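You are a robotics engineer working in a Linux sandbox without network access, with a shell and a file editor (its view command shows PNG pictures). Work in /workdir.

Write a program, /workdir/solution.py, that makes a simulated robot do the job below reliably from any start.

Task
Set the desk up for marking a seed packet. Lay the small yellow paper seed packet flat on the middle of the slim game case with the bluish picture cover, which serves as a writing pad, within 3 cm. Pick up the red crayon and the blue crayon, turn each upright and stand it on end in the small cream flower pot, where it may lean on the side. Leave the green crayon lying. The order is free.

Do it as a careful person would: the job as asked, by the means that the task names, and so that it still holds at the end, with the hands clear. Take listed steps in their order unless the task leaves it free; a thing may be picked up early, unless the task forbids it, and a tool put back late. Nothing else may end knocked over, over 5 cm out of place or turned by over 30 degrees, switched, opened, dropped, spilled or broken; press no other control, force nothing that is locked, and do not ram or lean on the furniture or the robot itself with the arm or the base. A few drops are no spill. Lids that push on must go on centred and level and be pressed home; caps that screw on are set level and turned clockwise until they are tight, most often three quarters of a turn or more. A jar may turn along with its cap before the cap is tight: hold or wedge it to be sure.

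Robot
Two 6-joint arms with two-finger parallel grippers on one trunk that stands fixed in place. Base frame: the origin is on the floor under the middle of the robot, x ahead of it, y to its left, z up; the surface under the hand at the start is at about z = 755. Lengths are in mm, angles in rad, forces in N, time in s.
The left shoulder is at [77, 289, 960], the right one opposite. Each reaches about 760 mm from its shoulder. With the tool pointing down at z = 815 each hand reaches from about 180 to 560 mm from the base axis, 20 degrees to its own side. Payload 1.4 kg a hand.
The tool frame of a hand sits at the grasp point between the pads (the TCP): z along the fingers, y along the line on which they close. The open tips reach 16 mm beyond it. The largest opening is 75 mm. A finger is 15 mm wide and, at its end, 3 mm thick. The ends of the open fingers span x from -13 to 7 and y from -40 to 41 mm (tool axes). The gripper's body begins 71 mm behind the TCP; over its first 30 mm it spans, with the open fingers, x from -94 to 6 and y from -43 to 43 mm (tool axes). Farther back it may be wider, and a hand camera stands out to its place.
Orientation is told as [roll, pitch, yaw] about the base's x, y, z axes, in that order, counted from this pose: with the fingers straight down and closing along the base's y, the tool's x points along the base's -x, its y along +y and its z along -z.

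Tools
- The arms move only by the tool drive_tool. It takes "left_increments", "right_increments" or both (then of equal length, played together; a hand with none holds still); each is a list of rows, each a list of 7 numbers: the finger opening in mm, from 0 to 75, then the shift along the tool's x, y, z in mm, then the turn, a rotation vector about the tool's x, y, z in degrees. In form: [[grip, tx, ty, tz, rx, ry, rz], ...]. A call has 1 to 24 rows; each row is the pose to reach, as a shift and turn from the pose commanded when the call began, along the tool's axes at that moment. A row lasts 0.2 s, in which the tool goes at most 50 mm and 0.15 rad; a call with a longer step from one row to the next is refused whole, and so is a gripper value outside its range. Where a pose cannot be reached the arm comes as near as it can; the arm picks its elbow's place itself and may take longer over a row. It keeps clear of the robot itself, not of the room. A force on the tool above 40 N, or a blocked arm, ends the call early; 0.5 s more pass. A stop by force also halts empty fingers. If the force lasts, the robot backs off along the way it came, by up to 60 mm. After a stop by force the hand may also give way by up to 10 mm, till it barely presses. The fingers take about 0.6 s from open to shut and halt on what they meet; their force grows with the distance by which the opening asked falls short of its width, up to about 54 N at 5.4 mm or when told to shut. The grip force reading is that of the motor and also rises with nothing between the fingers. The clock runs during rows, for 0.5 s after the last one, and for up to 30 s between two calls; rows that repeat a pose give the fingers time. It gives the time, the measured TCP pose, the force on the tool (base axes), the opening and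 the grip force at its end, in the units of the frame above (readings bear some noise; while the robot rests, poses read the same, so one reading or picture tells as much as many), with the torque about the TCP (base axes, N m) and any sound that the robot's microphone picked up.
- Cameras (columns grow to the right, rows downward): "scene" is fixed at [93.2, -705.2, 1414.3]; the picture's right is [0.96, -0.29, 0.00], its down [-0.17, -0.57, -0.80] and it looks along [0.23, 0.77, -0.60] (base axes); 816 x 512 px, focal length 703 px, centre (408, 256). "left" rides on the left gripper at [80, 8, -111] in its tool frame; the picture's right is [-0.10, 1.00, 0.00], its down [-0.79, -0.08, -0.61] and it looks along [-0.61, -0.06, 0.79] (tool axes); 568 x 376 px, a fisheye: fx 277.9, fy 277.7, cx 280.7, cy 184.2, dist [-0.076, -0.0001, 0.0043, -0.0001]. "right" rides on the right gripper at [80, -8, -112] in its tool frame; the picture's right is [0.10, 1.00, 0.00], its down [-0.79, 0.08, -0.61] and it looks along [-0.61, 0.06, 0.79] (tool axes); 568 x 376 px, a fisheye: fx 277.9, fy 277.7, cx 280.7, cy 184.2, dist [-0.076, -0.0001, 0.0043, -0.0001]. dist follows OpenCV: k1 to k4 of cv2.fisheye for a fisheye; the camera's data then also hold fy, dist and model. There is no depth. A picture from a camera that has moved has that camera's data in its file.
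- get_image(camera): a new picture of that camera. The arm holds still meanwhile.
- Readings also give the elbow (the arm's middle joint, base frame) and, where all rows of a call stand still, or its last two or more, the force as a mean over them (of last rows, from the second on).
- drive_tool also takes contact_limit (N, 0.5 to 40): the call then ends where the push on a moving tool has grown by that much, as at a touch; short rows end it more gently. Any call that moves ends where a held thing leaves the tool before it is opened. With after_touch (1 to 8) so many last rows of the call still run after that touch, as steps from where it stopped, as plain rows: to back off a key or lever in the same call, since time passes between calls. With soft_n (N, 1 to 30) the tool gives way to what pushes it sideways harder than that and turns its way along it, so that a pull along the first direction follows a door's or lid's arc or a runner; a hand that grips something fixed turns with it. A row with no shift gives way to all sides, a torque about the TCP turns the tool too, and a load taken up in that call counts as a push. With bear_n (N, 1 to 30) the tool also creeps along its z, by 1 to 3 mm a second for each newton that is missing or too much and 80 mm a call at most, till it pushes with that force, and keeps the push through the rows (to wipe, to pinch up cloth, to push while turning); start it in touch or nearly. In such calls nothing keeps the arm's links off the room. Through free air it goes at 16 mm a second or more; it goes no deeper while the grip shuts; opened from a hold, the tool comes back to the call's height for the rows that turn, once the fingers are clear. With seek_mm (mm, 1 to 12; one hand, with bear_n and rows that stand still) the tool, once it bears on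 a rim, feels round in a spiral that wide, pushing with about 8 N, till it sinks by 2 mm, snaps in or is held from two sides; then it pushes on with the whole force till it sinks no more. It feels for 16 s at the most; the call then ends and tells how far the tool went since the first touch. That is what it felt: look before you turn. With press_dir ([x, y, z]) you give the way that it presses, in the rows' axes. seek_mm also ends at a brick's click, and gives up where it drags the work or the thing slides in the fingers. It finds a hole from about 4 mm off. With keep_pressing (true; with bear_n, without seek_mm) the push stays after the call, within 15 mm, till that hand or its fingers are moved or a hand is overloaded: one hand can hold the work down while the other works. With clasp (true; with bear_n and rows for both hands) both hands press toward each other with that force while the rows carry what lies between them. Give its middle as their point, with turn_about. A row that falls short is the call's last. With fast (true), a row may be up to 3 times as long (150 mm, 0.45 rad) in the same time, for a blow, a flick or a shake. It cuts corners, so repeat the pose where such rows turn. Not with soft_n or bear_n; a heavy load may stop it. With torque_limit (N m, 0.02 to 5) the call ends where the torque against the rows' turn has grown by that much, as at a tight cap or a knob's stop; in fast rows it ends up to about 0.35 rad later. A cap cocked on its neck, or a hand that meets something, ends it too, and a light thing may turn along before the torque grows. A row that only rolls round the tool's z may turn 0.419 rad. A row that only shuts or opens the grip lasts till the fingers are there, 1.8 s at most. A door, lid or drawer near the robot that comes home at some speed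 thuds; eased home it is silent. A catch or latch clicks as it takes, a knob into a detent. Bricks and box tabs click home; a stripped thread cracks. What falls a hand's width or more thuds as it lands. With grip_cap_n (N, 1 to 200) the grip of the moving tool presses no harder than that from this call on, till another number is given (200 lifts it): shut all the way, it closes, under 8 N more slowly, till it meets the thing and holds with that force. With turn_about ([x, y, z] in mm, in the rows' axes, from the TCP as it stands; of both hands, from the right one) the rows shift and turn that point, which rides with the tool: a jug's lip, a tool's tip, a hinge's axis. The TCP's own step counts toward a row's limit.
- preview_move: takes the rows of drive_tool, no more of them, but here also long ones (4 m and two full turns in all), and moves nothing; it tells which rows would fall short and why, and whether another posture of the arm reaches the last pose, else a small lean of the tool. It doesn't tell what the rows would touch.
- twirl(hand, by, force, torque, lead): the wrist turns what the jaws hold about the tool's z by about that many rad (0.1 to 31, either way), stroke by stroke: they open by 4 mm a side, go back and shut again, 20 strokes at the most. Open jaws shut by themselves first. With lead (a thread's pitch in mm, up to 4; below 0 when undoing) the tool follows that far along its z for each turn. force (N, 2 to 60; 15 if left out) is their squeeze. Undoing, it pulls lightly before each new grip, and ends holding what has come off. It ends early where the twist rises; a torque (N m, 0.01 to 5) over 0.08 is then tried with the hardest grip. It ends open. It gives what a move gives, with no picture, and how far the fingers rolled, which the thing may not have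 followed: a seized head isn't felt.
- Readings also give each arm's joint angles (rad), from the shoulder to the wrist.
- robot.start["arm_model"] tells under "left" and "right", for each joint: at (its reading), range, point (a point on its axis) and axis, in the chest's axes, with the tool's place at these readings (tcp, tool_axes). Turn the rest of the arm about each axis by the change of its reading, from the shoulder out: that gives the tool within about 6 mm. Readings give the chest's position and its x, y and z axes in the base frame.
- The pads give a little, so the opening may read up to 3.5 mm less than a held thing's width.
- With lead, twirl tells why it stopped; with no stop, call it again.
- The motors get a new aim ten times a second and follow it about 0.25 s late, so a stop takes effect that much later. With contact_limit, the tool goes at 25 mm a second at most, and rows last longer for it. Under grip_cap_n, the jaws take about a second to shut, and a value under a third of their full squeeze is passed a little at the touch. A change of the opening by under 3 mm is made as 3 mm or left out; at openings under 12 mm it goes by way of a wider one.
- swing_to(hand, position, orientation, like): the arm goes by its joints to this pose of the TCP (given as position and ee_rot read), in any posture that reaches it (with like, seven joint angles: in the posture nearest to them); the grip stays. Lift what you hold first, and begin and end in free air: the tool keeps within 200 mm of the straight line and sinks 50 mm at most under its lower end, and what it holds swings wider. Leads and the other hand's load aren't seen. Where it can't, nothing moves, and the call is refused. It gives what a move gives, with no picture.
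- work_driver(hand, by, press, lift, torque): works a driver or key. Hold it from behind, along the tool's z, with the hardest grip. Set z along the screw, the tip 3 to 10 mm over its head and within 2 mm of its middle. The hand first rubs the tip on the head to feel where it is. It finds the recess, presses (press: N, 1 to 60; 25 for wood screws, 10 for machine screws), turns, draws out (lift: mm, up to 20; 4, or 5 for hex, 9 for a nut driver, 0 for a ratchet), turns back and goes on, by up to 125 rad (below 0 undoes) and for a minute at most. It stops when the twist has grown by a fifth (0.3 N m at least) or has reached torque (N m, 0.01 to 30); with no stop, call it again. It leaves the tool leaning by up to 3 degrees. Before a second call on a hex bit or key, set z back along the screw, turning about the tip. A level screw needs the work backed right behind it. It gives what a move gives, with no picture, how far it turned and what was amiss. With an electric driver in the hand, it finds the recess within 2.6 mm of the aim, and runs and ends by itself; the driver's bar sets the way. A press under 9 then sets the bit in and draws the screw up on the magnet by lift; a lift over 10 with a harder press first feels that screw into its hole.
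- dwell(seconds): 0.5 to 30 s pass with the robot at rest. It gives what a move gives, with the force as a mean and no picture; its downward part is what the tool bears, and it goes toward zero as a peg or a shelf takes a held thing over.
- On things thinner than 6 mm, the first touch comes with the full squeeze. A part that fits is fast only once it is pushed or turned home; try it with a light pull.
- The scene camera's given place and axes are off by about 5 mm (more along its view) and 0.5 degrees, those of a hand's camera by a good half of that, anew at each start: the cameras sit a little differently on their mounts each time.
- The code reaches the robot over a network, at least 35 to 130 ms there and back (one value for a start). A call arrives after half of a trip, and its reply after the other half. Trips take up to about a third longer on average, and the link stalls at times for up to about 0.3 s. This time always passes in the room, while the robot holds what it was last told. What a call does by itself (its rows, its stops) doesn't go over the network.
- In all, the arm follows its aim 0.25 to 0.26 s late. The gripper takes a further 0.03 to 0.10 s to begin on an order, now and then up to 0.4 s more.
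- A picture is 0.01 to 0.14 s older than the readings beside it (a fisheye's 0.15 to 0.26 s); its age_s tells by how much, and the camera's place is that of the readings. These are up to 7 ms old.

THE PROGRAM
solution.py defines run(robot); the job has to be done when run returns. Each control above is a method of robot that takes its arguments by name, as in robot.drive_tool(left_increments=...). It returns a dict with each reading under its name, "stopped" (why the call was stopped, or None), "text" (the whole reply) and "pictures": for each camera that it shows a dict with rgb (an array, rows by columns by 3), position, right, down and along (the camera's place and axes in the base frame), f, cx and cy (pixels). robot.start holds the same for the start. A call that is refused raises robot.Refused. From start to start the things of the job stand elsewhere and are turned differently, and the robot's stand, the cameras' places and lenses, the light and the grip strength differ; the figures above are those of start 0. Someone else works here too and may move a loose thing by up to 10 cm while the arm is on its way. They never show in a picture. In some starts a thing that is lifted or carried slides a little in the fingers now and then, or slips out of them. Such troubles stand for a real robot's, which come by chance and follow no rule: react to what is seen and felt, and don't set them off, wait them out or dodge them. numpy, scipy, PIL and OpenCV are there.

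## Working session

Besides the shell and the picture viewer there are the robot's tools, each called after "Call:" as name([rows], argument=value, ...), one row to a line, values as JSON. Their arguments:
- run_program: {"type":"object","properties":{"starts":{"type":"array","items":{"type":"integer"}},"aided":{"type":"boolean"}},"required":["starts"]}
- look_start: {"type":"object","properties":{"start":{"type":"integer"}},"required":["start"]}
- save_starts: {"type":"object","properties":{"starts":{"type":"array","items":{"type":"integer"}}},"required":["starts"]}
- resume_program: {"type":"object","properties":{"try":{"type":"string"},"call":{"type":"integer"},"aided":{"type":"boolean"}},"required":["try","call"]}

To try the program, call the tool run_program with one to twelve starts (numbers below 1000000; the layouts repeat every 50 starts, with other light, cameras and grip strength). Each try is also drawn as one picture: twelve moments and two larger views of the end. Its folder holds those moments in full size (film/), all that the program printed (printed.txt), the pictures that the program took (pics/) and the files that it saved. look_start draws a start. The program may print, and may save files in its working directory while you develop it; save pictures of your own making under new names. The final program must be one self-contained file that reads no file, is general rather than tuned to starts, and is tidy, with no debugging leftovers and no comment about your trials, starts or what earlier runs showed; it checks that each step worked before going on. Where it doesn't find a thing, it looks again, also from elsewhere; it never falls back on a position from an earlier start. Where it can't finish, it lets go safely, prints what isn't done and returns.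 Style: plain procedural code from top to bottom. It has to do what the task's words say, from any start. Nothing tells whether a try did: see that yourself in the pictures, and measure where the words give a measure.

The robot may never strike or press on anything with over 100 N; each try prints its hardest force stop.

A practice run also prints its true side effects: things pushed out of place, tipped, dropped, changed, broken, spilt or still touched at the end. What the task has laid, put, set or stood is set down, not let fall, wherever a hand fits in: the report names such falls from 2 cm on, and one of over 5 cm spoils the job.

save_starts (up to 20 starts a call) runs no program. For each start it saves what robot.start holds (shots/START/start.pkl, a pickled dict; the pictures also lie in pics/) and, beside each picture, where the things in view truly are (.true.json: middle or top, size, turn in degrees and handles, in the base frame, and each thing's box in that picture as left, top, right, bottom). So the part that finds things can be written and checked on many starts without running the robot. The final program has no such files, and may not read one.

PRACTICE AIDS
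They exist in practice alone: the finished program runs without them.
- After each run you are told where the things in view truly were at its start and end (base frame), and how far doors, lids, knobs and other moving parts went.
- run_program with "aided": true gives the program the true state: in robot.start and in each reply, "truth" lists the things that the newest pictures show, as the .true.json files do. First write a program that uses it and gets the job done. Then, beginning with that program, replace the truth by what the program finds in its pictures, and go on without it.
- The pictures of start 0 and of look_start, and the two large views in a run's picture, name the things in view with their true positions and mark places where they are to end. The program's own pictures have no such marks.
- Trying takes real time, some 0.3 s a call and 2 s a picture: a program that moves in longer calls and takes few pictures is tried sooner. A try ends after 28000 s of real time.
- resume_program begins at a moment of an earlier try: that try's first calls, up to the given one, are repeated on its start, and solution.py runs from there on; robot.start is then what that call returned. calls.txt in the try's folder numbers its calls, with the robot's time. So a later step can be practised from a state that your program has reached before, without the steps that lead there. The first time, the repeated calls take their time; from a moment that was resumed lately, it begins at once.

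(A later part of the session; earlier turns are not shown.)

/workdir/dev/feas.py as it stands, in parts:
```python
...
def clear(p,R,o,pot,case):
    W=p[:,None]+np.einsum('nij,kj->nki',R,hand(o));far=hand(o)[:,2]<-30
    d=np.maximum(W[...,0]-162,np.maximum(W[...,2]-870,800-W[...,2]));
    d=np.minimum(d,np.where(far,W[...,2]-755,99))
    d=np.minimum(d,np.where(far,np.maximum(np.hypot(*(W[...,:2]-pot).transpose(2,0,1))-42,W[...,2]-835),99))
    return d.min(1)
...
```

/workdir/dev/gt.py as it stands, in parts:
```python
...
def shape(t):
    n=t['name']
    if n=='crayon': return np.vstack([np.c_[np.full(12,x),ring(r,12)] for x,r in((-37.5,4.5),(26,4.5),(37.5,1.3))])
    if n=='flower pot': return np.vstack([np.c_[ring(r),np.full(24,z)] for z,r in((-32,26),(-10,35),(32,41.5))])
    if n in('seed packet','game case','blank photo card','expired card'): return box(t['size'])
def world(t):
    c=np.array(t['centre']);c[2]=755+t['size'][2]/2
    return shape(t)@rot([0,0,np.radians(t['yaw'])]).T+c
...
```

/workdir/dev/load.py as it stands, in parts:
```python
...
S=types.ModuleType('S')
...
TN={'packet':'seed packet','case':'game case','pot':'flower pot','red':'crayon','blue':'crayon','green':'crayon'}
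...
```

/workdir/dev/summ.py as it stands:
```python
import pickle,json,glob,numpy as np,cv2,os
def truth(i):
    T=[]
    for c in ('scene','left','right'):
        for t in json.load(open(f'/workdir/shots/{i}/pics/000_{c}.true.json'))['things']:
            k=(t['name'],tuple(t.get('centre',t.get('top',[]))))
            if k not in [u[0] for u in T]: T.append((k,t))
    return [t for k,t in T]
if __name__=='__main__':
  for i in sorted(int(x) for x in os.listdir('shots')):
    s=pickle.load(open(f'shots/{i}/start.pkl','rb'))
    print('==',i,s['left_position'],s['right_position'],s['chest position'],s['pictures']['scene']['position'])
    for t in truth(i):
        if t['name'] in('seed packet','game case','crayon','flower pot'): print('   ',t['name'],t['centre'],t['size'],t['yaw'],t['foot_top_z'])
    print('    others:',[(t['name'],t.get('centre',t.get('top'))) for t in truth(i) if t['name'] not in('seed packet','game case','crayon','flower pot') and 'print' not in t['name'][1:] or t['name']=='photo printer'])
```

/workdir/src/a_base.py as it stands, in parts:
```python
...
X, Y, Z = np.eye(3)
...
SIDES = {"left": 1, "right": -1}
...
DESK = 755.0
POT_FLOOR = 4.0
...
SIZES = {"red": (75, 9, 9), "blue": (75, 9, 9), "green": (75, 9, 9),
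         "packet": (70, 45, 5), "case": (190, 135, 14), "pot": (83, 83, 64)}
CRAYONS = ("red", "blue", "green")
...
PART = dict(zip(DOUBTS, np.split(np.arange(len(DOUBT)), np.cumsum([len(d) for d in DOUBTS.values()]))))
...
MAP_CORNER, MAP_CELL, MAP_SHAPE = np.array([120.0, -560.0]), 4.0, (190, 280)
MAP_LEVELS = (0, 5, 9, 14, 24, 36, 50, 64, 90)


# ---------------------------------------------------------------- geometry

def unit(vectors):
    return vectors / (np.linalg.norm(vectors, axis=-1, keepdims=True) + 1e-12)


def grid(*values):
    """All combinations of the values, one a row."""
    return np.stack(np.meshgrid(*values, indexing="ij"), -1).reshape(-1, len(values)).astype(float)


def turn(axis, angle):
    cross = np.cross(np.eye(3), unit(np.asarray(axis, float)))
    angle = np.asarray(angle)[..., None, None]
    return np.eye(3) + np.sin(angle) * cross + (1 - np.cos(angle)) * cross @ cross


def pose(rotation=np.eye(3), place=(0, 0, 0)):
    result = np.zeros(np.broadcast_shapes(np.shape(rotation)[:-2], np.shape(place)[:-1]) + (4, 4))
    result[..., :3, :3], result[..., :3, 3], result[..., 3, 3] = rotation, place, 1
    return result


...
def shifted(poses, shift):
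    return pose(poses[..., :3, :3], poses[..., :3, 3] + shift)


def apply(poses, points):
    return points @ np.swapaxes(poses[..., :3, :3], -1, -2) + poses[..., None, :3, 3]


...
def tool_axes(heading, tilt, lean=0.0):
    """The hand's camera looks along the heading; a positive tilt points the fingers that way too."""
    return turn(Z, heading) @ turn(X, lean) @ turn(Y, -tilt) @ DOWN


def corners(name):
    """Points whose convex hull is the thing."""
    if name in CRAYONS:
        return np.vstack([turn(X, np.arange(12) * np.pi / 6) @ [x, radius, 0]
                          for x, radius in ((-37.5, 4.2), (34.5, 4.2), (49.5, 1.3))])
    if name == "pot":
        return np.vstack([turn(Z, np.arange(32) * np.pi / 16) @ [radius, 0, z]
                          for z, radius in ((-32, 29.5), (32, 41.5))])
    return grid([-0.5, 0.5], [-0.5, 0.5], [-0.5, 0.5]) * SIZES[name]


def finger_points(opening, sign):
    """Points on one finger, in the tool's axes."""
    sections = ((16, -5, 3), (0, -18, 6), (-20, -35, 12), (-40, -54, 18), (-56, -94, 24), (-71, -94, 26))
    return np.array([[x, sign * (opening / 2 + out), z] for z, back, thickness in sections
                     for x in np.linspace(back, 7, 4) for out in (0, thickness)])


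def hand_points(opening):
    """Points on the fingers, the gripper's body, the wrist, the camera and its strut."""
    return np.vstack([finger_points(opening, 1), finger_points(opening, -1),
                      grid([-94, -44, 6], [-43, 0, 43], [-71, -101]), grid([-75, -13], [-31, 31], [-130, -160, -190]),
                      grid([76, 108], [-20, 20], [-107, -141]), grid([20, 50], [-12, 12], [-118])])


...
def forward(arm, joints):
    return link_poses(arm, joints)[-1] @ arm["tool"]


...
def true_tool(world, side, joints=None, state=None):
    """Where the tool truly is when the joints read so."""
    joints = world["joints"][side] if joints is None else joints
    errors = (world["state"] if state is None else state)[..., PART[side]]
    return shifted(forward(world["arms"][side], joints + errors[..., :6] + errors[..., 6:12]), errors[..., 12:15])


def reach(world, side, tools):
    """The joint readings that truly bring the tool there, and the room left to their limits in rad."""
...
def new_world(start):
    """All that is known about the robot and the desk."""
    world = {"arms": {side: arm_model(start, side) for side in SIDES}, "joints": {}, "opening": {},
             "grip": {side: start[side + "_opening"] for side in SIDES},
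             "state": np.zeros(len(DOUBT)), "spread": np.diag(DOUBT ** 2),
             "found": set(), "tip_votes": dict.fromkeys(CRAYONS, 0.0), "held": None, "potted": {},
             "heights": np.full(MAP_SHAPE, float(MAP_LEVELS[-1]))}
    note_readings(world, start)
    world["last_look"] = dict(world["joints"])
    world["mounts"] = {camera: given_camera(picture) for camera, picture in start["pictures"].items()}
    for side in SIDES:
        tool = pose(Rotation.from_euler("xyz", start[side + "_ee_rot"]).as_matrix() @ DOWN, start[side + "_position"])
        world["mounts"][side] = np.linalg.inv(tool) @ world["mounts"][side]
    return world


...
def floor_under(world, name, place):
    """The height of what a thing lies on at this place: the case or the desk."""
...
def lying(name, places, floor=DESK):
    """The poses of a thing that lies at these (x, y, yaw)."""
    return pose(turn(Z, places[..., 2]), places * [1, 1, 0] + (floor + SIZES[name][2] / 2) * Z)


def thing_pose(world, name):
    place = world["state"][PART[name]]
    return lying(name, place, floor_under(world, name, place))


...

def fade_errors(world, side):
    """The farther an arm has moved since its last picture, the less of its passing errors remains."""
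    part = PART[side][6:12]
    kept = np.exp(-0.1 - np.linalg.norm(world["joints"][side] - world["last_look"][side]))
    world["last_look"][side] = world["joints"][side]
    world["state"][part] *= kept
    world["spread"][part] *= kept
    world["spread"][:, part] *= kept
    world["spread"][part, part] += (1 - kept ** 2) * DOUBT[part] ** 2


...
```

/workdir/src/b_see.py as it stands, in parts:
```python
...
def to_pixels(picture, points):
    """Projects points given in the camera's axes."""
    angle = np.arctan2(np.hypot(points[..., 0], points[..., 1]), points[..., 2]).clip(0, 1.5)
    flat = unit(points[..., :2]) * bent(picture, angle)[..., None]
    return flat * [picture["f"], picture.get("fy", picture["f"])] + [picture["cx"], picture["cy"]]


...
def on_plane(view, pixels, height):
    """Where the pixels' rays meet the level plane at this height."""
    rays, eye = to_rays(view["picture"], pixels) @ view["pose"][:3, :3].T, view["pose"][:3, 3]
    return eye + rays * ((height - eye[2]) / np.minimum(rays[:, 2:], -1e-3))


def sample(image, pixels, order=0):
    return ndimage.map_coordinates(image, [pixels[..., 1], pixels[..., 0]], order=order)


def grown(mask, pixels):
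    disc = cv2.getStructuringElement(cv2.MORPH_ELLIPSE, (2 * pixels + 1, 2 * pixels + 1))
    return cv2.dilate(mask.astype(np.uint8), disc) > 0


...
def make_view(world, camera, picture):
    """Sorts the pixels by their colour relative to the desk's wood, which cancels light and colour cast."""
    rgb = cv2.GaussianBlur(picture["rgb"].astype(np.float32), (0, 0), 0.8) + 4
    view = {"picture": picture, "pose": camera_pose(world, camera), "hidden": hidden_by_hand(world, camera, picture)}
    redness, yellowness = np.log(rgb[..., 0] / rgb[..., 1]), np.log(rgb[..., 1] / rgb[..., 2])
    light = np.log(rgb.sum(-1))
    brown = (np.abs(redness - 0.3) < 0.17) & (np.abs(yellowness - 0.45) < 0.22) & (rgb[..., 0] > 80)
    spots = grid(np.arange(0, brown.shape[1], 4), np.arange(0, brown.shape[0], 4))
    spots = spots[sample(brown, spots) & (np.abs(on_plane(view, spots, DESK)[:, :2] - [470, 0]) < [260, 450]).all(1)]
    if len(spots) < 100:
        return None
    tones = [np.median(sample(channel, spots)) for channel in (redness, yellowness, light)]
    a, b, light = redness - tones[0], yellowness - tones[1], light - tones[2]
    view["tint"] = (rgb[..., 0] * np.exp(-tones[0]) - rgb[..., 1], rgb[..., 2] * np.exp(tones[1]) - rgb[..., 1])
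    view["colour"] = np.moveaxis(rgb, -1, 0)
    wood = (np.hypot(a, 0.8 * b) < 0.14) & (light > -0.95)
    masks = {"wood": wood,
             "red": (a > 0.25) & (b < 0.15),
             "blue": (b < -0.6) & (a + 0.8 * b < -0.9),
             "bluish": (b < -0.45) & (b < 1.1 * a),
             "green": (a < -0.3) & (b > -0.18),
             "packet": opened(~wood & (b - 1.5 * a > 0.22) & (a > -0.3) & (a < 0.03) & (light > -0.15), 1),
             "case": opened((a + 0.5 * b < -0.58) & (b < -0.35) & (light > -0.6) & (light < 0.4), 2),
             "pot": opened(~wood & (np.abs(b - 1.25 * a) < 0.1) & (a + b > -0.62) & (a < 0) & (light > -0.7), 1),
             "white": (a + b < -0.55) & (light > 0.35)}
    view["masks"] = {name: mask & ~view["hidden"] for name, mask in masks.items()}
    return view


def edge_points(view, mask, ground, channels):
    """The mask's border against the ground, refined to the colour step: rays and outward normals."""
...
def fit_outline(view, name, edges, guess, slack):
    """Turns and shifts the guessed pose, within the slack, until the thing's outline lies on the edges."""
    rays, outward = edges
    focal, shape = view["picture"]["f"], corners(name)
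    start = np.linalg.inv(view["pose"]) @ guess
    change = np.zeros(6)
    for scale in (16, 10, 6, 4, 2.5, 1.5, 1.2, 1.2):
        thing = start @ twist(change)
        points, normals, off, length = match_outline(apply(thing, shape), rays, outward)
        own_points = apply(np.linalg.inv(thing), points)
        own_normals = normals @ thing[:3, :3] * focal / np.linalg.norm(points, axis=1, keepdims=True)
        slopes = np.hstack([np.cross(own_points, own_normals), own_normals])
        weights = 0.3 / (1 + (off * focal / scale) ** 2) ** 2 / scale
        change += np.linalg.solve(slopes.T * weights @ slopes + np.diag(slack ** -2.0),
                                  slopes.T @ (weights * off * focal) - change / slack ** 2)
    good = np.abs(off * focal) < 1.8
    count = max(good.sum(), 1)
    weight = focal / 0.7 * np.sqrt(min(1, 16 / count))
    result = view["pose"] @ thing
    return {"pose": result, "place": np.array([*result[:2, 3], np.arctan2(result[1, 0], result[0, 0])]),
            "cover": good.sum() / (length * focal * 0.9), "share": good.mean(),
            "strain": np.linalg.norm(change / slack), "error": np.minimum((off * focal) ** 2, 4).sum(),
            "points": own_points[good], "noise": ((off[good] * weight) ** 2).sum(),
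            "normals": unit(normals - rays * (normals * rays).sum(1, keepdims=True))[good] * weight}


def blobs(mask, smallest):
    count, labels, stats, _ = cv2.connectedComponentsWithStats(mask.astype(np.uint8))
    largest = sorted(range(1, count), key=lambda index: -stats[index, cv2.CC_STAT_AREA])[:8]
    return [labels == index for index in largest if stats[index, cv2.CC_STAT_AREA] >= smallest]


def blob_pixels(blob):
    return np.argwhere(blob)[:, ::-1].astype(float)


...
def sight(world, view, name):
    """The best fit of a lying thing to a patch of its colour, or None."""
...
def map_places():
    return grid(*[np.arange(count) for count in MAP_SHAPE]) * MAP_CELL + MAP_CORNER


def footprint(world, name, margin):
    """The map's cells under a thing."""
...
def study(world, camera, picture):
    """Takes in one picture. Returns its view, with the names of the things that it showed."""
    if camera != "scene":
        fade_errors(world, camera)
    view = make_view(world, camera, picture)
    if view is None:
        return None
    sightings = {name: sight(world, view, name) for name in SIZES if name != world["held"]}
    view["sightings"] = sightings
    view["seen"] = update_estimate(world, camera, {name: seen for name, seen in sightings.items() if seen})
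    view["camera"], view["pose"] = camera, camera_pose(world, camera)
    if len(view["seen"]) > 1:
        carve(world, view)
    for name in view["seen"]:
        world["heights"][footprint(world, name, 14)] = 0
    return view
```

```bash
cd /workdir; python3 - <<'E'
p='src/a_base.py';s=open(p).read()
s=s.replace('"case": (190, 135, 14)','"case": (188, 134, 14)').replace("((-32, 29.5), (32, 41.5))","((-32, 30), (31.5, 41.9))")
s=s.replace('''def fade_errors(world, side):
    """The farther an arm has moved since its last picture, the less of its passing errors remains."""
''','''def fade_errors(world, side):
    """The farther an arm has moved since its last picture, the less of its passing errors remains."""
    for name in SIZES:
        world["spread"][PART[name], PART[name]] += [0.2, 0.2, 1e-5]
''')
s=s.replace('''grid([-94, -44, 6], [-43, 0, 43], [-71, -101])''','''grid([-94, -60, -27, 6], [-43, -14, 14, 43], [-71, -101])''')
s=s.replace('''    return np.vstack([finger_points(opening, 1), finger_points(opening, -1),
''','''    return np.vstack([finger_points(opening, 1)[1::2], finger_points(opening, -1)[1::2],
''')
s=s.replace('"held": None, "potted": {},','"held": None, "in_hand": None,\n             "potted": {}, "failed": [],')
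s=s.replace('''MAP_LEVELS = (0, 5, 9, 14, 24, 36, 50, 64, 90)
''','''MAP_LEVELS = (0, 5, 9, 14, 24, 36, 50, 64, 90)

PLATE_FRONT, PLATE_TOP = 162.0, 868.0
OPENING = {"red": 22, "blue": 22, "packet": 58}
SQUEEZE = {"red": 22, "blue": 22, "packet": 7}
HOVER = 45.0
POT_HOVER = 90.0
''')
open(p,'w').write(s)
p='src/b_see.py';s=open(p).read()
s=s.replace("weight = focal / 0.7 * np.sqrt(min(1, 16 / count))",'weight = focal / (1.6 if name == "case" else 0.8) * np.sqrt(min(1, 16 / count))')
s=s.replace('''    view = make_view(world, camera, picture)
    if view is None:
        return None
    sightings = {name: sight(world, view, name) for name in SIZES if name != world["held"]}
''','''    view = make_view(world, camera, picture)
    sightings = {name: sight(world, view, name) for name in SIZES if name != world["held"] and name not in world["potted"]}
''')
s=s.replace('''    if len(spots) < 100:
        return None
    tones = [np.median(sample(channel, spots)) for channel in (redness, yellowness, light)]
''','''    if len(spots) > 300:
        world["tones"][camera] = [np.median(sample(channel, spots)) for channel in (redness, yellowness, light)]
    tones = world["tones"].get(camera, (0.28, 0.42, 5.8))
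''')
s+='''
def measure_in_hand(world, view):
    """Finds how the held thing sits in the fingers now."""
    name, tool = world["held"], true_tool(world, view["camera"])
    guess = tool @ world["in_hand"]
    slack = np.array([0.03, 0.12, 0.03, 8, 2, 3.5])
    outline = to_pixels(view["picture"], apply(np.linalg.inv(view["pose"]) @ guess, corners(name)))
    expected = cv2.fillConvexPoly(np.zeros(view["hidden"].shape, np.uint8), cv2.convexHull(outline.astype(np.int32)), 1)
    patch = view["masks"][name] & grown(expected, 25)
    view["in_hand"] = None
    if patch.sum() < 100:
        return
    edges = edge_points(view, ~grown(~grown(patch, 2), 2), ~view["hidden"] & ~patch, view["tint"])
    if len(edges[0]) < 30:
        return
    fit = fit_outline(view, name, edges, guess, slack)
    view["in_hand"] = fit
    if fit["cover"] > 0.25 and fit["share"] > 0.6 and fit["strain"] < 5:
        world["in_hand"] = np.linalg.inv(tool) @ fit["pose"]


def crayon_in_pot(world, view, name):
    """Toward which side the crayon leans if it shows through the pot's mouth, else None."""
    middle = thing_pose(world, "pot")[:2, 3]
    for blob in blobs(view["masks"][name], 25):
        spots = on_plane(view, blob_pixels(blob), DESK + SIZES["pot"][2])[:, :2] - middle
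        radii = np.linalg.norm(spots, axis=1)
        if (radii < 36).sum() >= 25:
            x, y = spots[radii > np.percentile(radii, 80)].mean(0)
            return np.arctan2(y, x)
    return None

'''
open(p,'w').write(s)
p='src/a_base.py';s=open(p).read()
s=s.replace('"potted": {}, "failed": [],','"potted": {}, "failed": [], "tones": {},')
open(p,'w').write(s)
E
cat > src/c_plan.py <<'E'

# ---------------------------------------------------------------- planning

def distance_field(world, without=()):
    """The distance to the nearest thing on the desk, by height over the desk and map cell."""
    heights = world["heights"].copy()
    for name in world["found"] - {world["held"], *without, *world["potted"]}:
        top = floor_under(world, name, world["state"][PART[name]]) - DESK + SIZES[name][2]
        heights[footprint(world, name, 1.5)] = top + 22 * bool(name == "pot" and world["potted"])
    levels = np.arange(0, 140, MAP_CELL)[:, None, None]
    field = np.full((len(levels), *MAP_SHAPE), 100, np.float32)
    for top in np.unique(heights[heights > 0]):
        beside = MAP_CELL * cv2.distanceTransform((heights < top).astype(np.uint8), cv2.DIST_L2, 5)
        field = np.minimum(field, np.hypot(beside, np.maximum(levels - top, 0).astype(np.float32)))
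    return field


def gap_to_things(field, points):
    cells = np.round((points - [*MAP_CORNER, DESK]) / MAP_CELL).astype(int).clip(0, [*np.subtract(MAP_SHAPE, 1), len(field) - 1])
    return field[cells[..., 2], cells[..., 0], cells[..., 1]]


def gap_to_robot(points):
    """The distance to the plate that the arms stand on and to the arms' own columns."""
    front, above = points[..., 0] - PLATE_FRONT, points[..., 2] - PLATE_TOP
    plate = np.where((front > 0) & (above > 0), np.hypot(front, above), np.maximum(front, above))
    return np.minimum(plate, np.hypot(points[..., 0] - 70, np.abs(points[..., 1]) - 300) - 70)


def shortfall(value, ample):
    return np.maximum(1 - value / ample, 0) ** 2


def pose_costs(world, side, tools, opening, field, rise):
    """How awkward each tool pose is, with the way up from it; infinite where it can't be taken."""
    flat = tools.reshape(-1, 4, 4)
    joints, room = reach(world, side, flat)
    room[room > 0.05] = np.minimum(room[room > 0.05], reach(world, side, shifted(flat[room > 0.05], rise * Z))[1] + 0.03)
    able = (room > 0.05) & (flat[:, 1, 3] * SIDES[side] > -280)
    hand = hand_points(opening)
    points = apply(flat[able], hand)
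    as_read = apply(forward(world["arms"][side], joints[able]), hand)
    gap = np.minimum(np.minimum(gap_to_robot(points), gap_to_robot(as_read)).min(1),
                     points[:, hand[:, 2] < -50, 2].min(1) - DESK)
    costs = np.full(len(flat), np.inf)
    costs[able] = np.where(gap > 0, 2 * shortfall(room[able], 0.3) + 3 * shortfall(gap, 22)
                           + 6 * shortfall(gap_to_things(field, points).min(1), 14), np.inf)
    for failed_side, failed in world["failed"]:
        alike = (np.abs(flat - failed)[:, :3] < [0.1, 0.1, 0.1, 25]).all((1, 2))
        costs += 1.5 * alike * (failed_side == side)
    return costs.reshape(tools.shape[:-2])


def grasp_options(name):
    """Tool poses in a lying thing's frame, fingertips down on what it lies on, and their drawbacks.

    A crayon is best taken near its tip with the fingers tilted toward its foot, so that the wrist
    can stand it up. The packet is best taken across its middle.
    """
    if name == "packet":
        options = grid([0, 180], np.arange(-25, 46, 5), [0], [0, -14, 14])
        costs = (options[:, 1] / 45) ** 2 + np.abs(options[:, 3]) / 14
    else:
        options = grid([0, 180], [-28, -24, -20, -15, -10, 0, 15, 30], [0, -5, 5, -10, 10, -15, 15, -20, 20], [22, 0, -22])
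        costs = (options[:, 2] / 11) ** 2
    heading, tilt, lean = np.radians(options[:, :3].T)
    axes = tool_axes(heading, tilt, lean)
    pad = np.outer(1 + 6 * (tilt / 0.4).clip(-1, 1), X) + 16 * Z
    tools = pose(axes, np.outer(options[:, 3], X) - (axes @ pad[..., None])[..., 0])
    lowest = apply(tools, hand_points(OPENING[name]))[..., 2].min(1)
    return shifted(tools, np.outer(-SIZES[name][2] / 2 - lowest, Z)), costs


def goal_options(world, name):
    """The poses in which a thing may be let go at its goal, and their drawbacks."""
    if name == "packet":
        yaw, pitch = np.radians(grid(np.arange(0, 360, 15), [0, -8, 8, -16, 16]).T)
        height = (SIZES["case"][2] + SIZES[name][2]) / 2 + SIZES[name][0] / 2 * np.abs(np.sin(pitch))
        return pose(turn(Z, yaw) @ turn(Y, pitch), thing_pose(world, "case")[:3, 3] + np.outer(height, Z)), 7 * np.abs(pitch)
    toward, lean, roll = np.radians(grid(np.arange(0, 360, 15), [18, 24, 30], [0, -18, 18]).T)
    axes = turn(Z, toward) @ turn(Y, lean - np.pi / 2) @ turn(X, roll)
    foot = thing_pose(world, "pot")[:3, 3] + (POT_FLOOR - SIZES["pot"][2] / 2) * Z \
        + (turn(Z, toward) @ X) * (24.5 - 59.5 * np.sin(lean))[:, None] + np.outer(4.5 * np.sin(lean), Z)
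    costs = 3 * (lean - lean.min()) + np.abs(roll)
    for taken in world["potted"].values():
        costs += 4 * shortfall(np.arccos(np.cos(toward - taken)), 1.3)
    return pose(axes, foot + axes[..., 0] * SIZES[name][0] / 2), costs


def goal_costs(world, side, name, grasps):
    """For each grasp and goal pose, the cost of putting the thing there, and the tool's pose."""
    goals, drawbacks = goal_options(world, name)
    tools = goals @ grasps[:, None]
    if name == "packet":
        return pose_costs(world, side, tools, OPENING[name], distance_field(world, ("case", name)), HOVER) + drawbacks, tools
    costs = np.full(tools.shape[:2], np.inf)
    by_the_tip = (grasps[:, 0, 0] < 0) & (grasps[:, 0, 2] < -0.05) & (apply(grasps, 16 * Z[None])[:, 0, 0] > 8)
    costs[by_the_tip] = pose_costs(world, side, tools[by_the_tip], OPENING[name], distance_field(world, ("pot", name)), POT_HOVER)
    return costs + drawbacks + 3 * shortfall(-tools[..., 2, 2] - 0.35, 0.35), tools


def onward_costs(world, name, things):
    """For each arm, lying pose and grasp, the cost of taking the thing from there straight to its goal."""
    grasps, drawbacks = grasp_options(name)
    field = distance_field(world, (name,))
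    costs = np.full((len(SIDES), len(things), len(grasps)), np.inf)
    for index, side in enumerate(SIDES):
        ending = drawbacks + goal_costs(world, side, name, grasps)[0].min(1)
        useful = np.flatnonzero(np.isfinite(ending) & ((len(things) == 1) | (drawbacks < 1)))
        costs[index][:, useful] = ending[useful] + pose_costs(world, side, things[:, None] @ grasps[useful], OPENING[name], field, HOVER)
    return costs


def handy_spots(world, name):
    """Free places among the things from which this one could be taken to its goal, and at what cost."""
    places = grid(np.arange(280, 500, 35), np.arange(-210, 250, 35))
    desk = np.vstack([apply(thing_pose(world, other), corners(other)) for other in world["found"]])[:, :2]
    hull = cv2.convexHull(desk.astype(np.float32))
    inside = np.array([cv2.pointPolygonTest(hull, tuple(place), True) > -15 for place in places])
    free = gap_to_things(distance_field(world, (name,)), np.c_[places, np.full(len(places), DESK)]) > 58
    choice = grid(np.flatnonzero(inside & free), np.radians(np.arange(0, 360, 30)))
    spots = lying(name, np.c_[places[choice[:, 0].astype(int)], choice[:, 1]])
    costs = onward_costs(world, name, spots).min((0, 2))
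    costs = np.minimum(costs, 12) + np.linalg.norm(spots[:, :2, 3] - world["state"][PART[name]][:2], axis=1) / 400
    return spots, costs


def spot_costs(world, side, name, grasps, spots):
    """For each grasp and spot, the cost of laying the thing down there, and the tool's pose."""
    tools = spots[0] @ grasps[:, None]
    return pose_costs(world, side, tools, OPENING[name], distance_field(world, (name,)), HOVER) + spots[1], tools


def plan_pick(world, name):
    """The arm, the grasp and whether it leads straight to the goal rather than to a handier spot; or None."""
    thing = thing_pose(world, name)
    grasps, drawbacks = grasp_options(name)
    direct = onward_costs(world, name, thing[None])[:, 0]
    detour = np.full(direct.shape, np.inf)
    if direct.min() > 2:
        spots, field = handy_spots(world, name), distance_field(world, (name,))
        for index, side in enumerate(SIDES):
            picks = drawbacks + pose_costs(world, side, thing @ grasps, OPENING[name], field, HOVER)
            best = np.argsort(picks)[:24]
            detour[index, best] = 2 + picks[best] + spot_costs(world, side, name, grasps[best], spots)[0].min(1, initial=np.inf)
    costs = np.minimum(direct, detour)
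    side, grasp = np.unravel_index(costs.argmin(), costs.shape)
    world["dev_plan"] = (direct.min(), detour.min())
    if np.isinf(costs[side, grasp]):
        return None
    return list(SIDES)[side], grasps[grasp], direct[side, grasp] <= detour[side, grasp]


def plan_view(world, side, point, near, tilts=(-20, -5, 10, 25, 40)):
    """The joints, close to the given ones, at which the hand's camera has the point in clear view; or None."""
    heading, tilt, distance = grid(np.radians(np.arange(-160, 161, 20)), np.radians(tilts), [270, 330]).T
    axes = tool_axes(heading, tilt)
    in_view = world["mounts"][side][:3, 3] + np.outer(distance, turn(Y, -0.3) @ Z)
    tools = pose(axes, point - (axes @ in_view[..., None])[..., 0])
    joints = reach(world, side, tools)[0]
    costs = pose_costs(world, side, tools, world["grip"][side], distance_field(world), 10) \
        + np.linalg.norm(joints - near, axis=1) + distance / 300 + 8 * shortfall(tools[:, 2, 3] - DESK, 140)
    return joints[costs.argmin()] if np.isfinite(costs.min()) else None


def plan_way(world, side, end):
    """Joint angles to pass on the way to these: as low an arch as keeps the hand and its load clear."""
    start = world["joints"][side]
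    ends = true_tool(world, side, np.array([start, end]))
    points = hand_points(max(world["grip"][side], world["opening"][side]) if world["held"] is None else world["opening"][side])
    if world["held"]:
        points = np.vstack([points, apply(world["in_hand"], corners(world["held"]))])
    field, ways = distance_field(world), []
    for height in range(780, 1021, 30):
        raised = shifted(ends, np.outer(np.maximum(height - ends[:, 2, 3], 0), Z))
        way = np.vstack([start, np.where(ends[:, 2:3, 3] < height, reach(world, side, raised)[0], [start, end]), end])
        tools = true_tool(world, side, np.concatenate(np.linspace(way[:-1], way[1:], 24, axis=1)))
        swept = apply(tools, points)
        gaps = np.minimum(np.minimum(gap_to_robot(swept), gap_to_things(field, swept)), swept[..., 2] - DESK).min(1)
        steps = np.linalg.norm(np.diff(swept, axis=0), axis=2).max(1)
        ways.append((steps @ (1 + 60 * shortfall(gaps[1:], 36)), way[1:]))
    return min(ways, key=lambda way: way[0])[1]

E
cat > dev/t_plan.py <<'E'
from load import *
from summ import truth
import time
from kin import to_rpy
def desc(T):
    h,l,t=S.Rotation.from_matrix(T[:3,:3]@S.DOWN).as_euler('ZXY',degrees=True);return f"{T[:3,3].round()} h{h:.0f} t{-t:.0f} l{l:.0f}"
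for i in eval(sys.argv[1]):
    s=pickle.load(open(f'shots/{i}/start.pkl','rb'));T=truth(i);w=S.new_world(s)
    for c in('scene','left','right'): S.study(w,c,s['pictures'][c])
    cr=[t for t in T if t['name']=='crayon']
    for n in S.SIZES:
        c=[t for t in T if t['name']==TN[n]]
        if n in w['found']: t=min(c,key=lambda t:np.hypot(*(w['state'][S.PART[n]][:2]-t['centre'][:2])))
        else: t=c[S.CRAYONS.index(n) if n in S.CRAYONS else 0]
        w['state'][S.PART[n]]=[*t['centre'][:2],np.radians(t['yaw'])];w['found'].add(n);w['heights'][S.footprint(w,n,25)]=0
    if len(sys.argv)>2:
        P=S.map_places();w['heights'][((P[:,1]>-190)&(P[:,1]<380)&(P[:,0]<760)).reshape(S.MAP_SHAPE)]=0
    print('==',i,'pot',w['state'][S.PART['pot']][:2],'case',w['state'][S.PART['case']][:2])
    for n in('red','blue','packet'):
        t0=time.time();p=S.plan_pick(w,n);x=w['state'][S.PART[n]];line=f"  {n:6s} {x[:2]} {np.degrees(x[2]):.0f} costs {np.array(w['dev_plan'])} {time.time()-t0:.1f}s "
        if p:
            side,g,direct=p;line+=side+' '+desc(S.thing_pose(w,n)@g)
            c,tl=S.goal_costs(w,side,n,g[None]) if direct else S.spot_costs(w,side,n,g[None],S.handy_spots(w,n))
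            line+=(' -> ' if direct else ' RELAY ')+desc(tl[0,c.argmin()])+f' {c.min():.1f}'
        print(line)
        if n!='packet': w['potted'][n]=1. if n=='red' else 0.
E
python3 dev/t_plan.py "range(35)" 1 | cut -c1-190
```

```text
== 0 pot [378.  60.] case [ 601. -144.]
  red    [ 377. -161.] -171 costs [0.8 inf] 0.4s left [ 354. -165.  772.] h-171 t-20 l0 -> [391.  60. 822.] h-0 t52 l0 0.2
  blue   [268. 101.] 65 costs [ 0. inf] 0.4s left [279. 124. 771.] h65 t-28 l0 -> [371.  48. 824.] h-120 t44 l0 0.0
  packet [ 262. -109.] 5 costs [0.6 inf] 0.3s right [ 264. -109.  772.] h5 t-25 l0 -> [ 599. -142.  786.] h135 t-25 l0 0.3
== 1 pot [614.  -5.] case [ 570. -130.]
  red    [253. -23.] 94 costs [0.2 inf] 0.3s right [251.   0. 772.] h94 t-20 l0 -> [626.   2. 822.] h30 t52 l0 0.2
  blue   [406. 133.] 31 costs [0.2 inf] 0.3s left [426. 145. 772.] h31 t-20 l0 -> [626. -12. 822.] h-30 t52 l0 0.2
  packet [317. -80.] -102 costs [0.3 inf] 0.3s right [317. -80. 772.] h78 t25 l0 -> [ 570. -130.  786.] h15 t25 l0 0.0
== 2 pot [536. 156.] case [466. -65.]
  red    [203.  56.] -77 costs [0.5 inf] 0.3s left [210.  33. 773.] h-77 t-24 l-5 -> [548. 157. 823.] h-5 t48 l-2 0.0
  blue   [270.  49.] -42 costs [0.4 inf] 0.3s left [287.  33. 772.] h-42 t-15 l0 -> [540. 143. 821.] h-75 t51 l0 0.4
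  packet [ 290. -131.] -48 costs [ 0. inf] 0.3s right [ 289. -130.  772.] h132 t5 l0 -> [466. -66. 786.] h-60 t5 l0 0.0
== 3 pot [526.  34.] case [709. -86.]
  red    [ 365. -123.] 144 costs [ 0. inf] 0.3s right [ 345. -108.  771.] h144 t-28 l0 -> [540.  38. 824.] h15 t44 l0 0.0
  blue   [407.  30.] 5 costs [7.8 2.1] 1.0s left [386.  28. 772.] h5 t15 l0 RELAY [374.  16. 772.] h60 t15 l0 0.1
  packet [277. -36.] 33 costs [inf 5.2] 0.9s right [278. -35. 771.] h33 t-5 l0 RELAY [280. -34. 771.] h90 t-5 l0 3.2
== 4 pot [513. 118.] case [525. -66.]
  red    [251. -35.] 95 costs [0.2 inf] 0.3s right [249. -11. 772.] h95 t-24 l0 -> [523. 128. 823.] h45 t48 l0 0.1
  blue   [340.  11.] -90 costs [0.7 inf] 0.3s left [340. -12. 772.] h-90 t-15 l0 -> [513. 104. 821.] h-90 t51 l0 0.4
  packet [ 243. -173.] -68 costs [1.7 inf] 0.2s right [ 244. -175.  772.] h112 t30 l0 -> [523. -65. 786.] h-30 t30 l0 0.0
== 5 pot [450. 220.] case [562. -22.]
  red    [412. -64.] -78 costs [0.7 inf] 0.3s right [417. -87. 772.] h-78 t-15 l0 -> [457. 231. 822.] h60 t57 l0 0.7
  blue   [303. 127.] 74 costs [ 0. inf] 0.3s left [310. 151. 771.] h74 t-28 l0 -> [450. 206. 824.] h-90 t44 l0 0.0
  packet [ 420. -209.] -2 costs [ 1. inf] 0.2s right [ 420. -209.  772.] h-2 t25 l0 -> [562. -22. 786.] h30 t25 l0 0.7
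== 6 pot [380. 144.] case [550.  10.]
  red    [324.  65.] -23 costs [0.3 inf] 0.3s right [345.  54. 773.] h-23 t-24 l5 -> [392. 143. 823.] h5 t48 l2 0.0
  blue   [199.  84.] -128 costs [inf 2.2] 1.0s left [214. 103. 772.] h52 t-24 l-0 RELAY [280. 116. 772.] h-90 t-24 l0 0.2
  packet [ 240. -135.] -44 costs [7.2 6.7] 1.0s right [ 231. -126.  771.] h-44 t-5 l0 RELAY [ 274. -151.  771.] h60 t-5 l0 0.5
== 7 pot [377. 204.] case [628.  48.]
  red    [294.  60.] 98 costs [1.1 inf] 0.3s right [289.  83. 773.] h98 t-10 l-5 -> [386. 215. 820.] h41 t50 l-2 0.7
  blue   [225. 237.] -149 costs [inf 2.2] 0.9s left [208. 227. 772.] h31 t-24 l0 RELAY [280. 195. 772.] h-90 t-24 l0 0.2
  packet [373.  95.] 102 costs [2.1 3. ] 0.8s right [374.  90. 772.] h102 t40 l0 -> [622.  45. 790.] h30 t48 l0 1.3
== 8 pot [ 381. -162.] case [ 404. -384.]
  red    [263. -11.] -123 costs [3.2 2.1] 0.9s left [252. -28. 772.] h57 t-24 l0 RELAY [290. -18. 772.] h-120 t-24 l0 0.1
  blue   [334.  55.] -143 costs [ 0. inf] 0.3s left [314.  40. 771.] h-143 t-28 l0 -> [ 385. -176.  824.] h-75 t44 l0 0.0
  packet [ 231. -284.] 93 costs [0.4 inf] 0.3s right [ 231. -285.  771.] h-87 t-5 l0 -> [ 403. -385.  785.] h-120 t-5 l0 0.0
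== 9 pot [504. 254.] case [523.   5.]
  red    [372.  95.] 106 costs [7.1 2.1] 0.8s left [366. 115. 772.] h-74 t-20 l0 RELAY [332.  95. 772.] h30 t-20 l0 0.1
  blue   [376. 210.] -169 costs [inf  2.] 0.9s left [355. 206. 772.] h11 t15 l0 RELAY [374. 191. 772.] h60 t15 l0 0.0
  packet [233.  31.] -23 costs [0.5 inf] 0.2s right [235.  30. 772.] h-23 t-25 l0 -> [521.   6. 786.] h150 t-25 l0 0.2
== 10 pot [564. 150.] case [561. -54.]
  red    [349.  72.] -2 costs [0.4 inf] 0.3s left [372.  71. 772.] h-2 t-15 l0 -> [578. 150. 821.] h-0 t51 l0 0.4
  blue   [297. 136.] 24 costs [ 0. inf] 0.3s left [320. 146. 771.] h24 t-28 l0 -> [571. 138. 824.] h-60 t44 l0 0.0
  packet [ 411. -210.] -74 costs [0.4 inf] 0.2s right [ 410. -208.  772.] h-74 t30 l0 -> [559. -55. 786.] h15 t30 l0 0.0
== 11 pot [498. 138.] case [ 586. -122.]
  red    [340.  15.] -121 costs [ 0. inf] 0.3s left [327.  -7. 771.] h-121 t-28 l0 -> [512. 138. 824.] h-0 t44 l0 0.0
  blue   [343. 107.] 10 costs [6.1 2. ] 1.0s left [323. 103. 772.] h10 t-20 l0 RELAY [360. 123. 772.] h-120 t-20 l0 0.0
  packet [412. -85.] 166 costs [0.4 inf] 0.3s right [410. -85. 772.] h-14 t30 l0 -> [ 584. -122.  786.] h-0 t30 l0 0.0
== 12 pot [442. -71.] case [ 725. -176.]
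  red    [ 408. -211.] -101 costs [3.1 2.2] 1.2s right [ 404. -232.  771.] h79 t-0 l0 RELAY [ 466. -228.  771.] h120 t-0 l0 0.2
  blue   [311. 131.] -3 costs [ 0. inf] 0.4s left [335. 130. 772.] h-3 t-24 l0 -> [442. -85. 823.] h-90 t48 l0 0.0
  packet [ 314. -150.] 138 costs [3.7 4.6] 1.0s right [ 311. -148.  772.] h-42 t35 l0 -> [ 718. -178.  794.] h15 t51 l0 2.2
== 13 pot [570. 212.] case [537. -10.]
  red    [310. 113.] -60 costs [0.2 inf] 0.3s left [322.  93. 772.] h-60 t-20 l0 -> [583. 212. 822.] h-0 t52 l0 0.2
  blue   [355. 225.] 147 costs [inf  2.] 1.1s left [338. 236. 772.] h-33 t-24 l0 RELAY [340. 193. 772.] h60 t-24 l0 0.0
  packet [365.   0.] 26 costs [0.3 inf] 0.3s right [365.  -0. 772.] h26 t25 l0 -> [537. -10. 786.] h30 t25 l0 0.0
== 14 pot [517. 113.] case [ 565. -129.]
  red    [350. -32.] 10 costs [0.8 inf] 0.3s right [373. -28. 772.] h10 t-10 l0 -> [527. 123. 820.] h45 t50 l0 0.7
  blue   [386.  42.] -83 costs [0.8 inf] 0.3s left [389.  19. 772.] h-83 t-10 l0 -> [517.  98. 820.] h-90 t50 l0 0.7
  packet [ 285. -200.] 81 costs [0.3 inf] 0.3s right [ 285. -200.  772.] h81 t25 l0 -> [ 565. -129.  786.] h-0 t25 l0 0.0
== 15 pot [529.  91.] case [596. -66.]
  red    [368. -35.] 176 costs [inf  2.] 1.3s left [347. -34. 771.] h-4 t-0 l0 RELAY [367. -45. 771.] h30 t-0 l0 0.0
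  blue   [223.  20.] -62 costs [0.3 inf] 0.3s left [234.  -1. 772.] h-62 t-20 l0 -> [529.  78. 822.] h-90 t52 l0 0.2
  packet [ 469. -159.] -159 costs [0.6 inf] 0.3s right [ 466. -160.  772.] h21 t35 l0 -> [593. -68. 786.] h30 t35 l0 0.0
== 16 pot [510.  95.] case [531. -90.]
  red    [356. -70.] -147 costs [ 0. inf] 0.3s left [336. -83. 772.] h-147 t-24 l0 -> [524.  95. 823.] h-0 t48 l0 0.0
  blue   [258.  92.] 102 costs [2.8 2.1] 1.2s left [254. 112. 772.] h-78 t-20 l0 RELAY [290.  88. 772.] h-120 t-20 l0 0.1
  packet [262. -44.] -116 costs [0.2 inf] 0.3s right [263. -43. 772.] h64 t-15 l0 -> [530. -89. 786.] h135 t-15 l0 0.1
== 17 pot [467. 127.] case [ 628. -100.]
  red    [293. -37.] 137 costs [2. 2.] 1.2s left [278. -23. 772.] h-43 t-10 l0 RELAY [290. -17. 772.] h-120 t-10 l0 0.0
  blue   [252.  94.] -99 costs [0.1 inf] 0.3s left [248.  70. 772.] h-99 t-24 l0 -> [467. 113. 823.] h-90 t48 l0 0.0
  packet [ 412. -186.] 142 costs [0.8 inf] 0.2s right [ 408. -183.  772.] h-38 t40 l-0 -> [ 623. -101.  786.] h15 t40 l0 0.0
== 18 pot [584.  96.] case [ 588. -121.]
  red    [266. -71.] 96 costs [0.9 inf] 0.2s right [264. -48. 772.] h96 t-15 l0 -> [595. 103. 822.] h30 t57 l0 0.9
  blue   [318.   7.] -43 costs [0.9 inf] 0.2s left [335.  -9. 772.] h-43 t-10 l0 -> [591.  83. 820.] h-60 t50 l0 0.7
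  packet [ 297. -175.] -37 costs [2.2 2.5] 1.0s right [ 296. -174.  772.] h143 t-20 l0 -> [ 587. -120.  786.] h135 t-20 l0 1.0
== 19 pot [294. 160.] case [564.  32.]
  red    [359. -19.] 92 costs [0.7 inf] 0.3s right [358.   4. 772.] h92 t-10 l0 -> [301. 173. 820.] h60 t50 l0 0.7
  blue   [250.  70.] -161 costs [inf  4.] 1.1s left [273.  75. 773.] h19 t-0 l10 RELAY [329.  54. 773.] h60 t-0 l10 0.2
  packet [224. -45.] -164 costs [2.  2.7] 1.0s left [226. -44. 772.] h16 t-25 l-0 -> [564.  36. 790.] h90 t-33 l0 1.7
== 20 pot [611. 178.] case [516. -14.]
  red    [390.  58.] -98 costs [0.2 inf] 0.3s left [387.  35. 772.] h-98 t-20 l0 -> [624. 178. 822.] h-0 t52 l0 0.2
  blue   [418. 177.] -56 costs [0.3 inf] 0.3s left [431. 158. 772.] h-56 t-20 l0 -> [618. 166. 822.] h-60 t52 l0 0.2
  packet [316.  71.] -172 costs [0.5 inf] 0.3s left [317.  71. 772.] h8 t-20 l0 -> [515. -15. 786.] h-150 t-20 l0 0.3
== 21 pot [567.  96.] case [ 647. -111.]
  red    [412.  -2.] 92 costs [1.2 inf] 0.3s left [411.  22. 772.] h92 t-24 l0 -> [581.  96. 823.] h-0 t48 l0 0.0
  blue   [346. -24.] 168 costs [1.7 inf] 0.3s right [323. -18. 773.] h168 t-20 l5 -> [578.  87. 822.] h7 t53 l7 0.8
  packet [ 344. -120.] -15 costs [2.4 2.9] 1.0s right [ 344. -120.  772.] h-15 t25 l0 -> [ 643. -112.  795.] h15 t41 l0 2.0
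== 22 pot [489. 161.] case [616. -29.]
  red    [343.  28.] -144 costs [ 0. inf] 0.3s left [323.  13. 771.] h-144 t-28 l0 -> [503. 161. 824.] h-0 t44 l0 0.0
  blue   [248.  54.] -64 costs [0.2 inf] 0.3s left [258.  33. 772.] h-64 t-20 l0 -> [489. 148. 822.] h-90 t52 l0 0.2
  packet [288. -58.] 155 costs [3.3 2.9] 0.9s left [289. -58. 771.] h-25 t-0 l0 RELAY [280. -36. 771.] h-60 t-0 l0 0.9
== 23 pot [568.  95.] case [581. -79.]
  red    [390. -83.] 101 costs [0.6 inf] 0.2s right [386. -60. 772.] h101 t-20 l0 -> [577. 104. 822.] h45 t52 l0 0.6
  blue   [365. 279.] -136 costs [2.5 2.3] 0.9s left [366. 280. 772.] h44 t-24 l0 RELAY [455. 173. 772.] h-90 t-24 l0 0.3
  packet [313. -80.] -64 costs [1.3 inf] 0.2s right [313. -80. 772.] h116 t20 l-0 -> [580. -80. 791.] h30 t28 l0 1.1
== 24 pot [486. 133.] case [607. -49.]
  red    [358.  75.] -70 costs [0.1 inf] 0.3s right [366.  53. 772.] h-70 t-24 l0 -> [496. 143. 823.] h45 t48 l0 0.0
  blue   [252. 152.] -61 costs [ 0. inf] 0.3s left [264. 130. 771.] h-61 t-28 l-0 -> [486. 119. 824.] h-90 t44 l0 0.0
  packet [ 360. -121.] -58 costs [0.8 inf] 0.3s right [ 358. -118.  772.] h-58 t35 l0 -> [604. -51. 786.] h30 t35 l0 0.2
== 25 pot [500. 142.] case [ 625. -123.]
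  red    [344.  -2.] -108 costs [0.4 inf] 0.3s left [335. -24. 773.] h-108 t-20 l5 -> [512. 141. 823.] h5 t52 l2 0.2
  blue   [259.  20.] 56 costs [ 0. inf] 0.4s left [273.  41. 771.] h56 t-28 l0 -> [500. 128. 824.] h-90 t44 l0 0.0
  packet [ 321. -127.] -155 costs [3.2 2.7] 1.3s right [ 322. -127.  771.] h25 t-0 l0 RELAY [ 351. -140.  771.] h-30 t-0 l0 0.7
== 26 pot [462. 192.] case [553. -59.]
  red    [253. -78.] 125 costs [7.  2.1] 1.2s right [241. -62. 772.] h125 t30 l0 RELAY [290. -53. 772.] h60 t30 l0 0.1
  blue   [321. 182.] 171 costs [2.7 2.1] 1.3s left [300. 185. 771.] h-9 t-0 l0 RELAY [326. 158. 771.] h-120 t-0 l0 0.1
  packet [380. -86.] -80 costs [0.3 inf] 0.3s right [380. -86. 772.] h100 t25 l0 -> [553. -59. 786.] h30 t25 l0 0.0
== 27 pot [469. 160.] case [575. -19.]
  red    [255. 100.] 49 costs [ 0. inf] 0.4s left [271. 118. 772.] h49 t-24 l0 -> [483. 160. 823.] h-0 t48 l0 0.0
  blue   [313. 232.] -41 costs [5.2 2.1] 1.2s left [314. 231. 772.] h-41 t-10 l0 RELAY [314. 209. 772.] h-120 t-10 l0 0.1
  packet [380. -14.] -19 costs [0.6 inf] 0.3s right [377. -13. 772.] h-19 t35 l0 -> [572. -21. 786.] h30 t35 l0 0.0
== 28 pot [497. 134.] case [444. -59.]
  red    [316.  52.] 92 costs [1.5 inf] 0.3s right [314.  75. 773.] h92 t-10 l-5 -> [503. 146. 820.] h56 t50 l-2 0.7
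  blue   [225. 219.] 82 costs [0.3 inf] 0.3s left [228. 242. 772.] h82 t-20 l0 -> [497. 121. 822.] h-90 t52 l0 0.2
  packet [234. -71.] -135 costs [ 0. inf] 0.3s right [235. -70. 772.] h45 t-10 l0 -> [444. -60. 786.] h-75 t-10 l0 0.0
== 29 pot [376.  48.] case [ 633. -151.]
  red    [272. -47.] 134 costs [4.7 2. ] 1.0s right [258. -33. 772.] h-46 t-24 l0 RELAY [290. -52. 772.] h120 t-24 l0 0.0
  blue   [495. 145.] 98 costs [ 0. inf] 0.3s left [492. 170. 771.] h98 t-28 l0 -> [369.  36. 824.] h-120 t44 l0 0.0
  packet [ 261. -187.] 103 costs [1.1 inf] 0.2s right [ 261. -189.  772.] h103 t30 l0 -> [ 631. -152.  786.] h15 t30 l0 0.3
== 30 pot [550. 193.] case [519.  12.]
  red    [248.  64.] -58 costs [ 0. inf] 0.3s left [261.  44. 772.] h-58 t-24 l0 -> [564. 193. 823.] h-0 t48 l0 0.0
  blue   [376. 124.] 104 costs [1.6 inf] 0.3s left [371. 149. 773.] h104 t-28 l5 -> [552. 180. 824.] h-70 t44 l2 0.0
  packet [ 333. -101.] -151 costs [0.4 inf] 0.3s left [ 333. -101.  772.] h-151 t25 l0 -> [519.  12. 786.] h-30 t25 l0 0.0
== 31 pot [432.   6.] case [647. -98.]
  red    [333. -33.] -61 costs [ 0. inf] 0.3s right [345. -55. 771.] h-61 t-28 l-0 -> [446.   6. 824.] h-0 t44 l0 0.0
  blue   [294. 107.] 90 costs [0.3 inf] 0.3s left [294. 131. 772.] h90 t-24 l0 -> [428.  -7. 823.] h-105 t48 l0 0.0
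  packet [ 401. -167.] 112 costs [0.9 inf] 0.2s right [ 399. -162.  772.] h-68 t40 l0 -> [642. -99. 786.] h15 t40 l0 0.1
== 32 pot [445. 226.] case [497. -79.]
  red    [234. 136.] -163 costs [inf 2.2] 0.9s left [215. 130. 772.] h17 t-24 l0 RELAY [305.  88. 772.] h60 t-24 l0 0.2
  blue   [265. 185.] 174 costs [inf 2.1] 0.9s left [245. 187. 772.] h-6 t-24 l0 RELAY [290. 157. 772.] h-120 t-24 l0 0.1
  packet [250.  10.] 108 costs [0.4 inf] 0.3s right [250.  10. 772.] h108 t25 l0 -> [497. -79. 786.] h-0 t25 l0 0.0
== 33 pot [457. 214.] case [588.   0.]
  red    [211. 160.] -5 costs [ 0. inf] 0.3s left [236. 158. 771.] h-5 t-28 l0 -> [471. 214. 824.] h-0 t44 l0 0.0
  blue   [187.  51.] -121 costs [inf 2.6] 1.0s left [200.  73. 771.] h59 t-28 l0 RELAY [280. 115. 771.] h-90 t-28 l0 0.3
  packet [ 380. -132.] 20 costs [1.5 inf] 0.2s right [ 378. -133.  772.] h20 t30 l0 -> [585.  -2. 791.] h30 t38 l0 1.0
== 34 pot [428.  99.] case [644. -22.]
  red    [234. 124.] 177 costs [inf 2.1] 1.0s left [214. 125. 772.] h-3 t-24 l0 RELAY [290. 157. 772.] h-120 t-24 l0 0.1
  blue   [350.  -2.] -170 costs [0.3 inf] 0.3s left [325.  -6. 771.] h-170 t-28 l0 -> [424.  85. 824.] h-105 t44 l0 0.0
  packet [219. -22.] -76 costs [2.7 5.5] 0.9s right [221. -28. 771.] h104 t45 l-0 -> [638. -25. 785.] h30 t45 l0 0.2
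```

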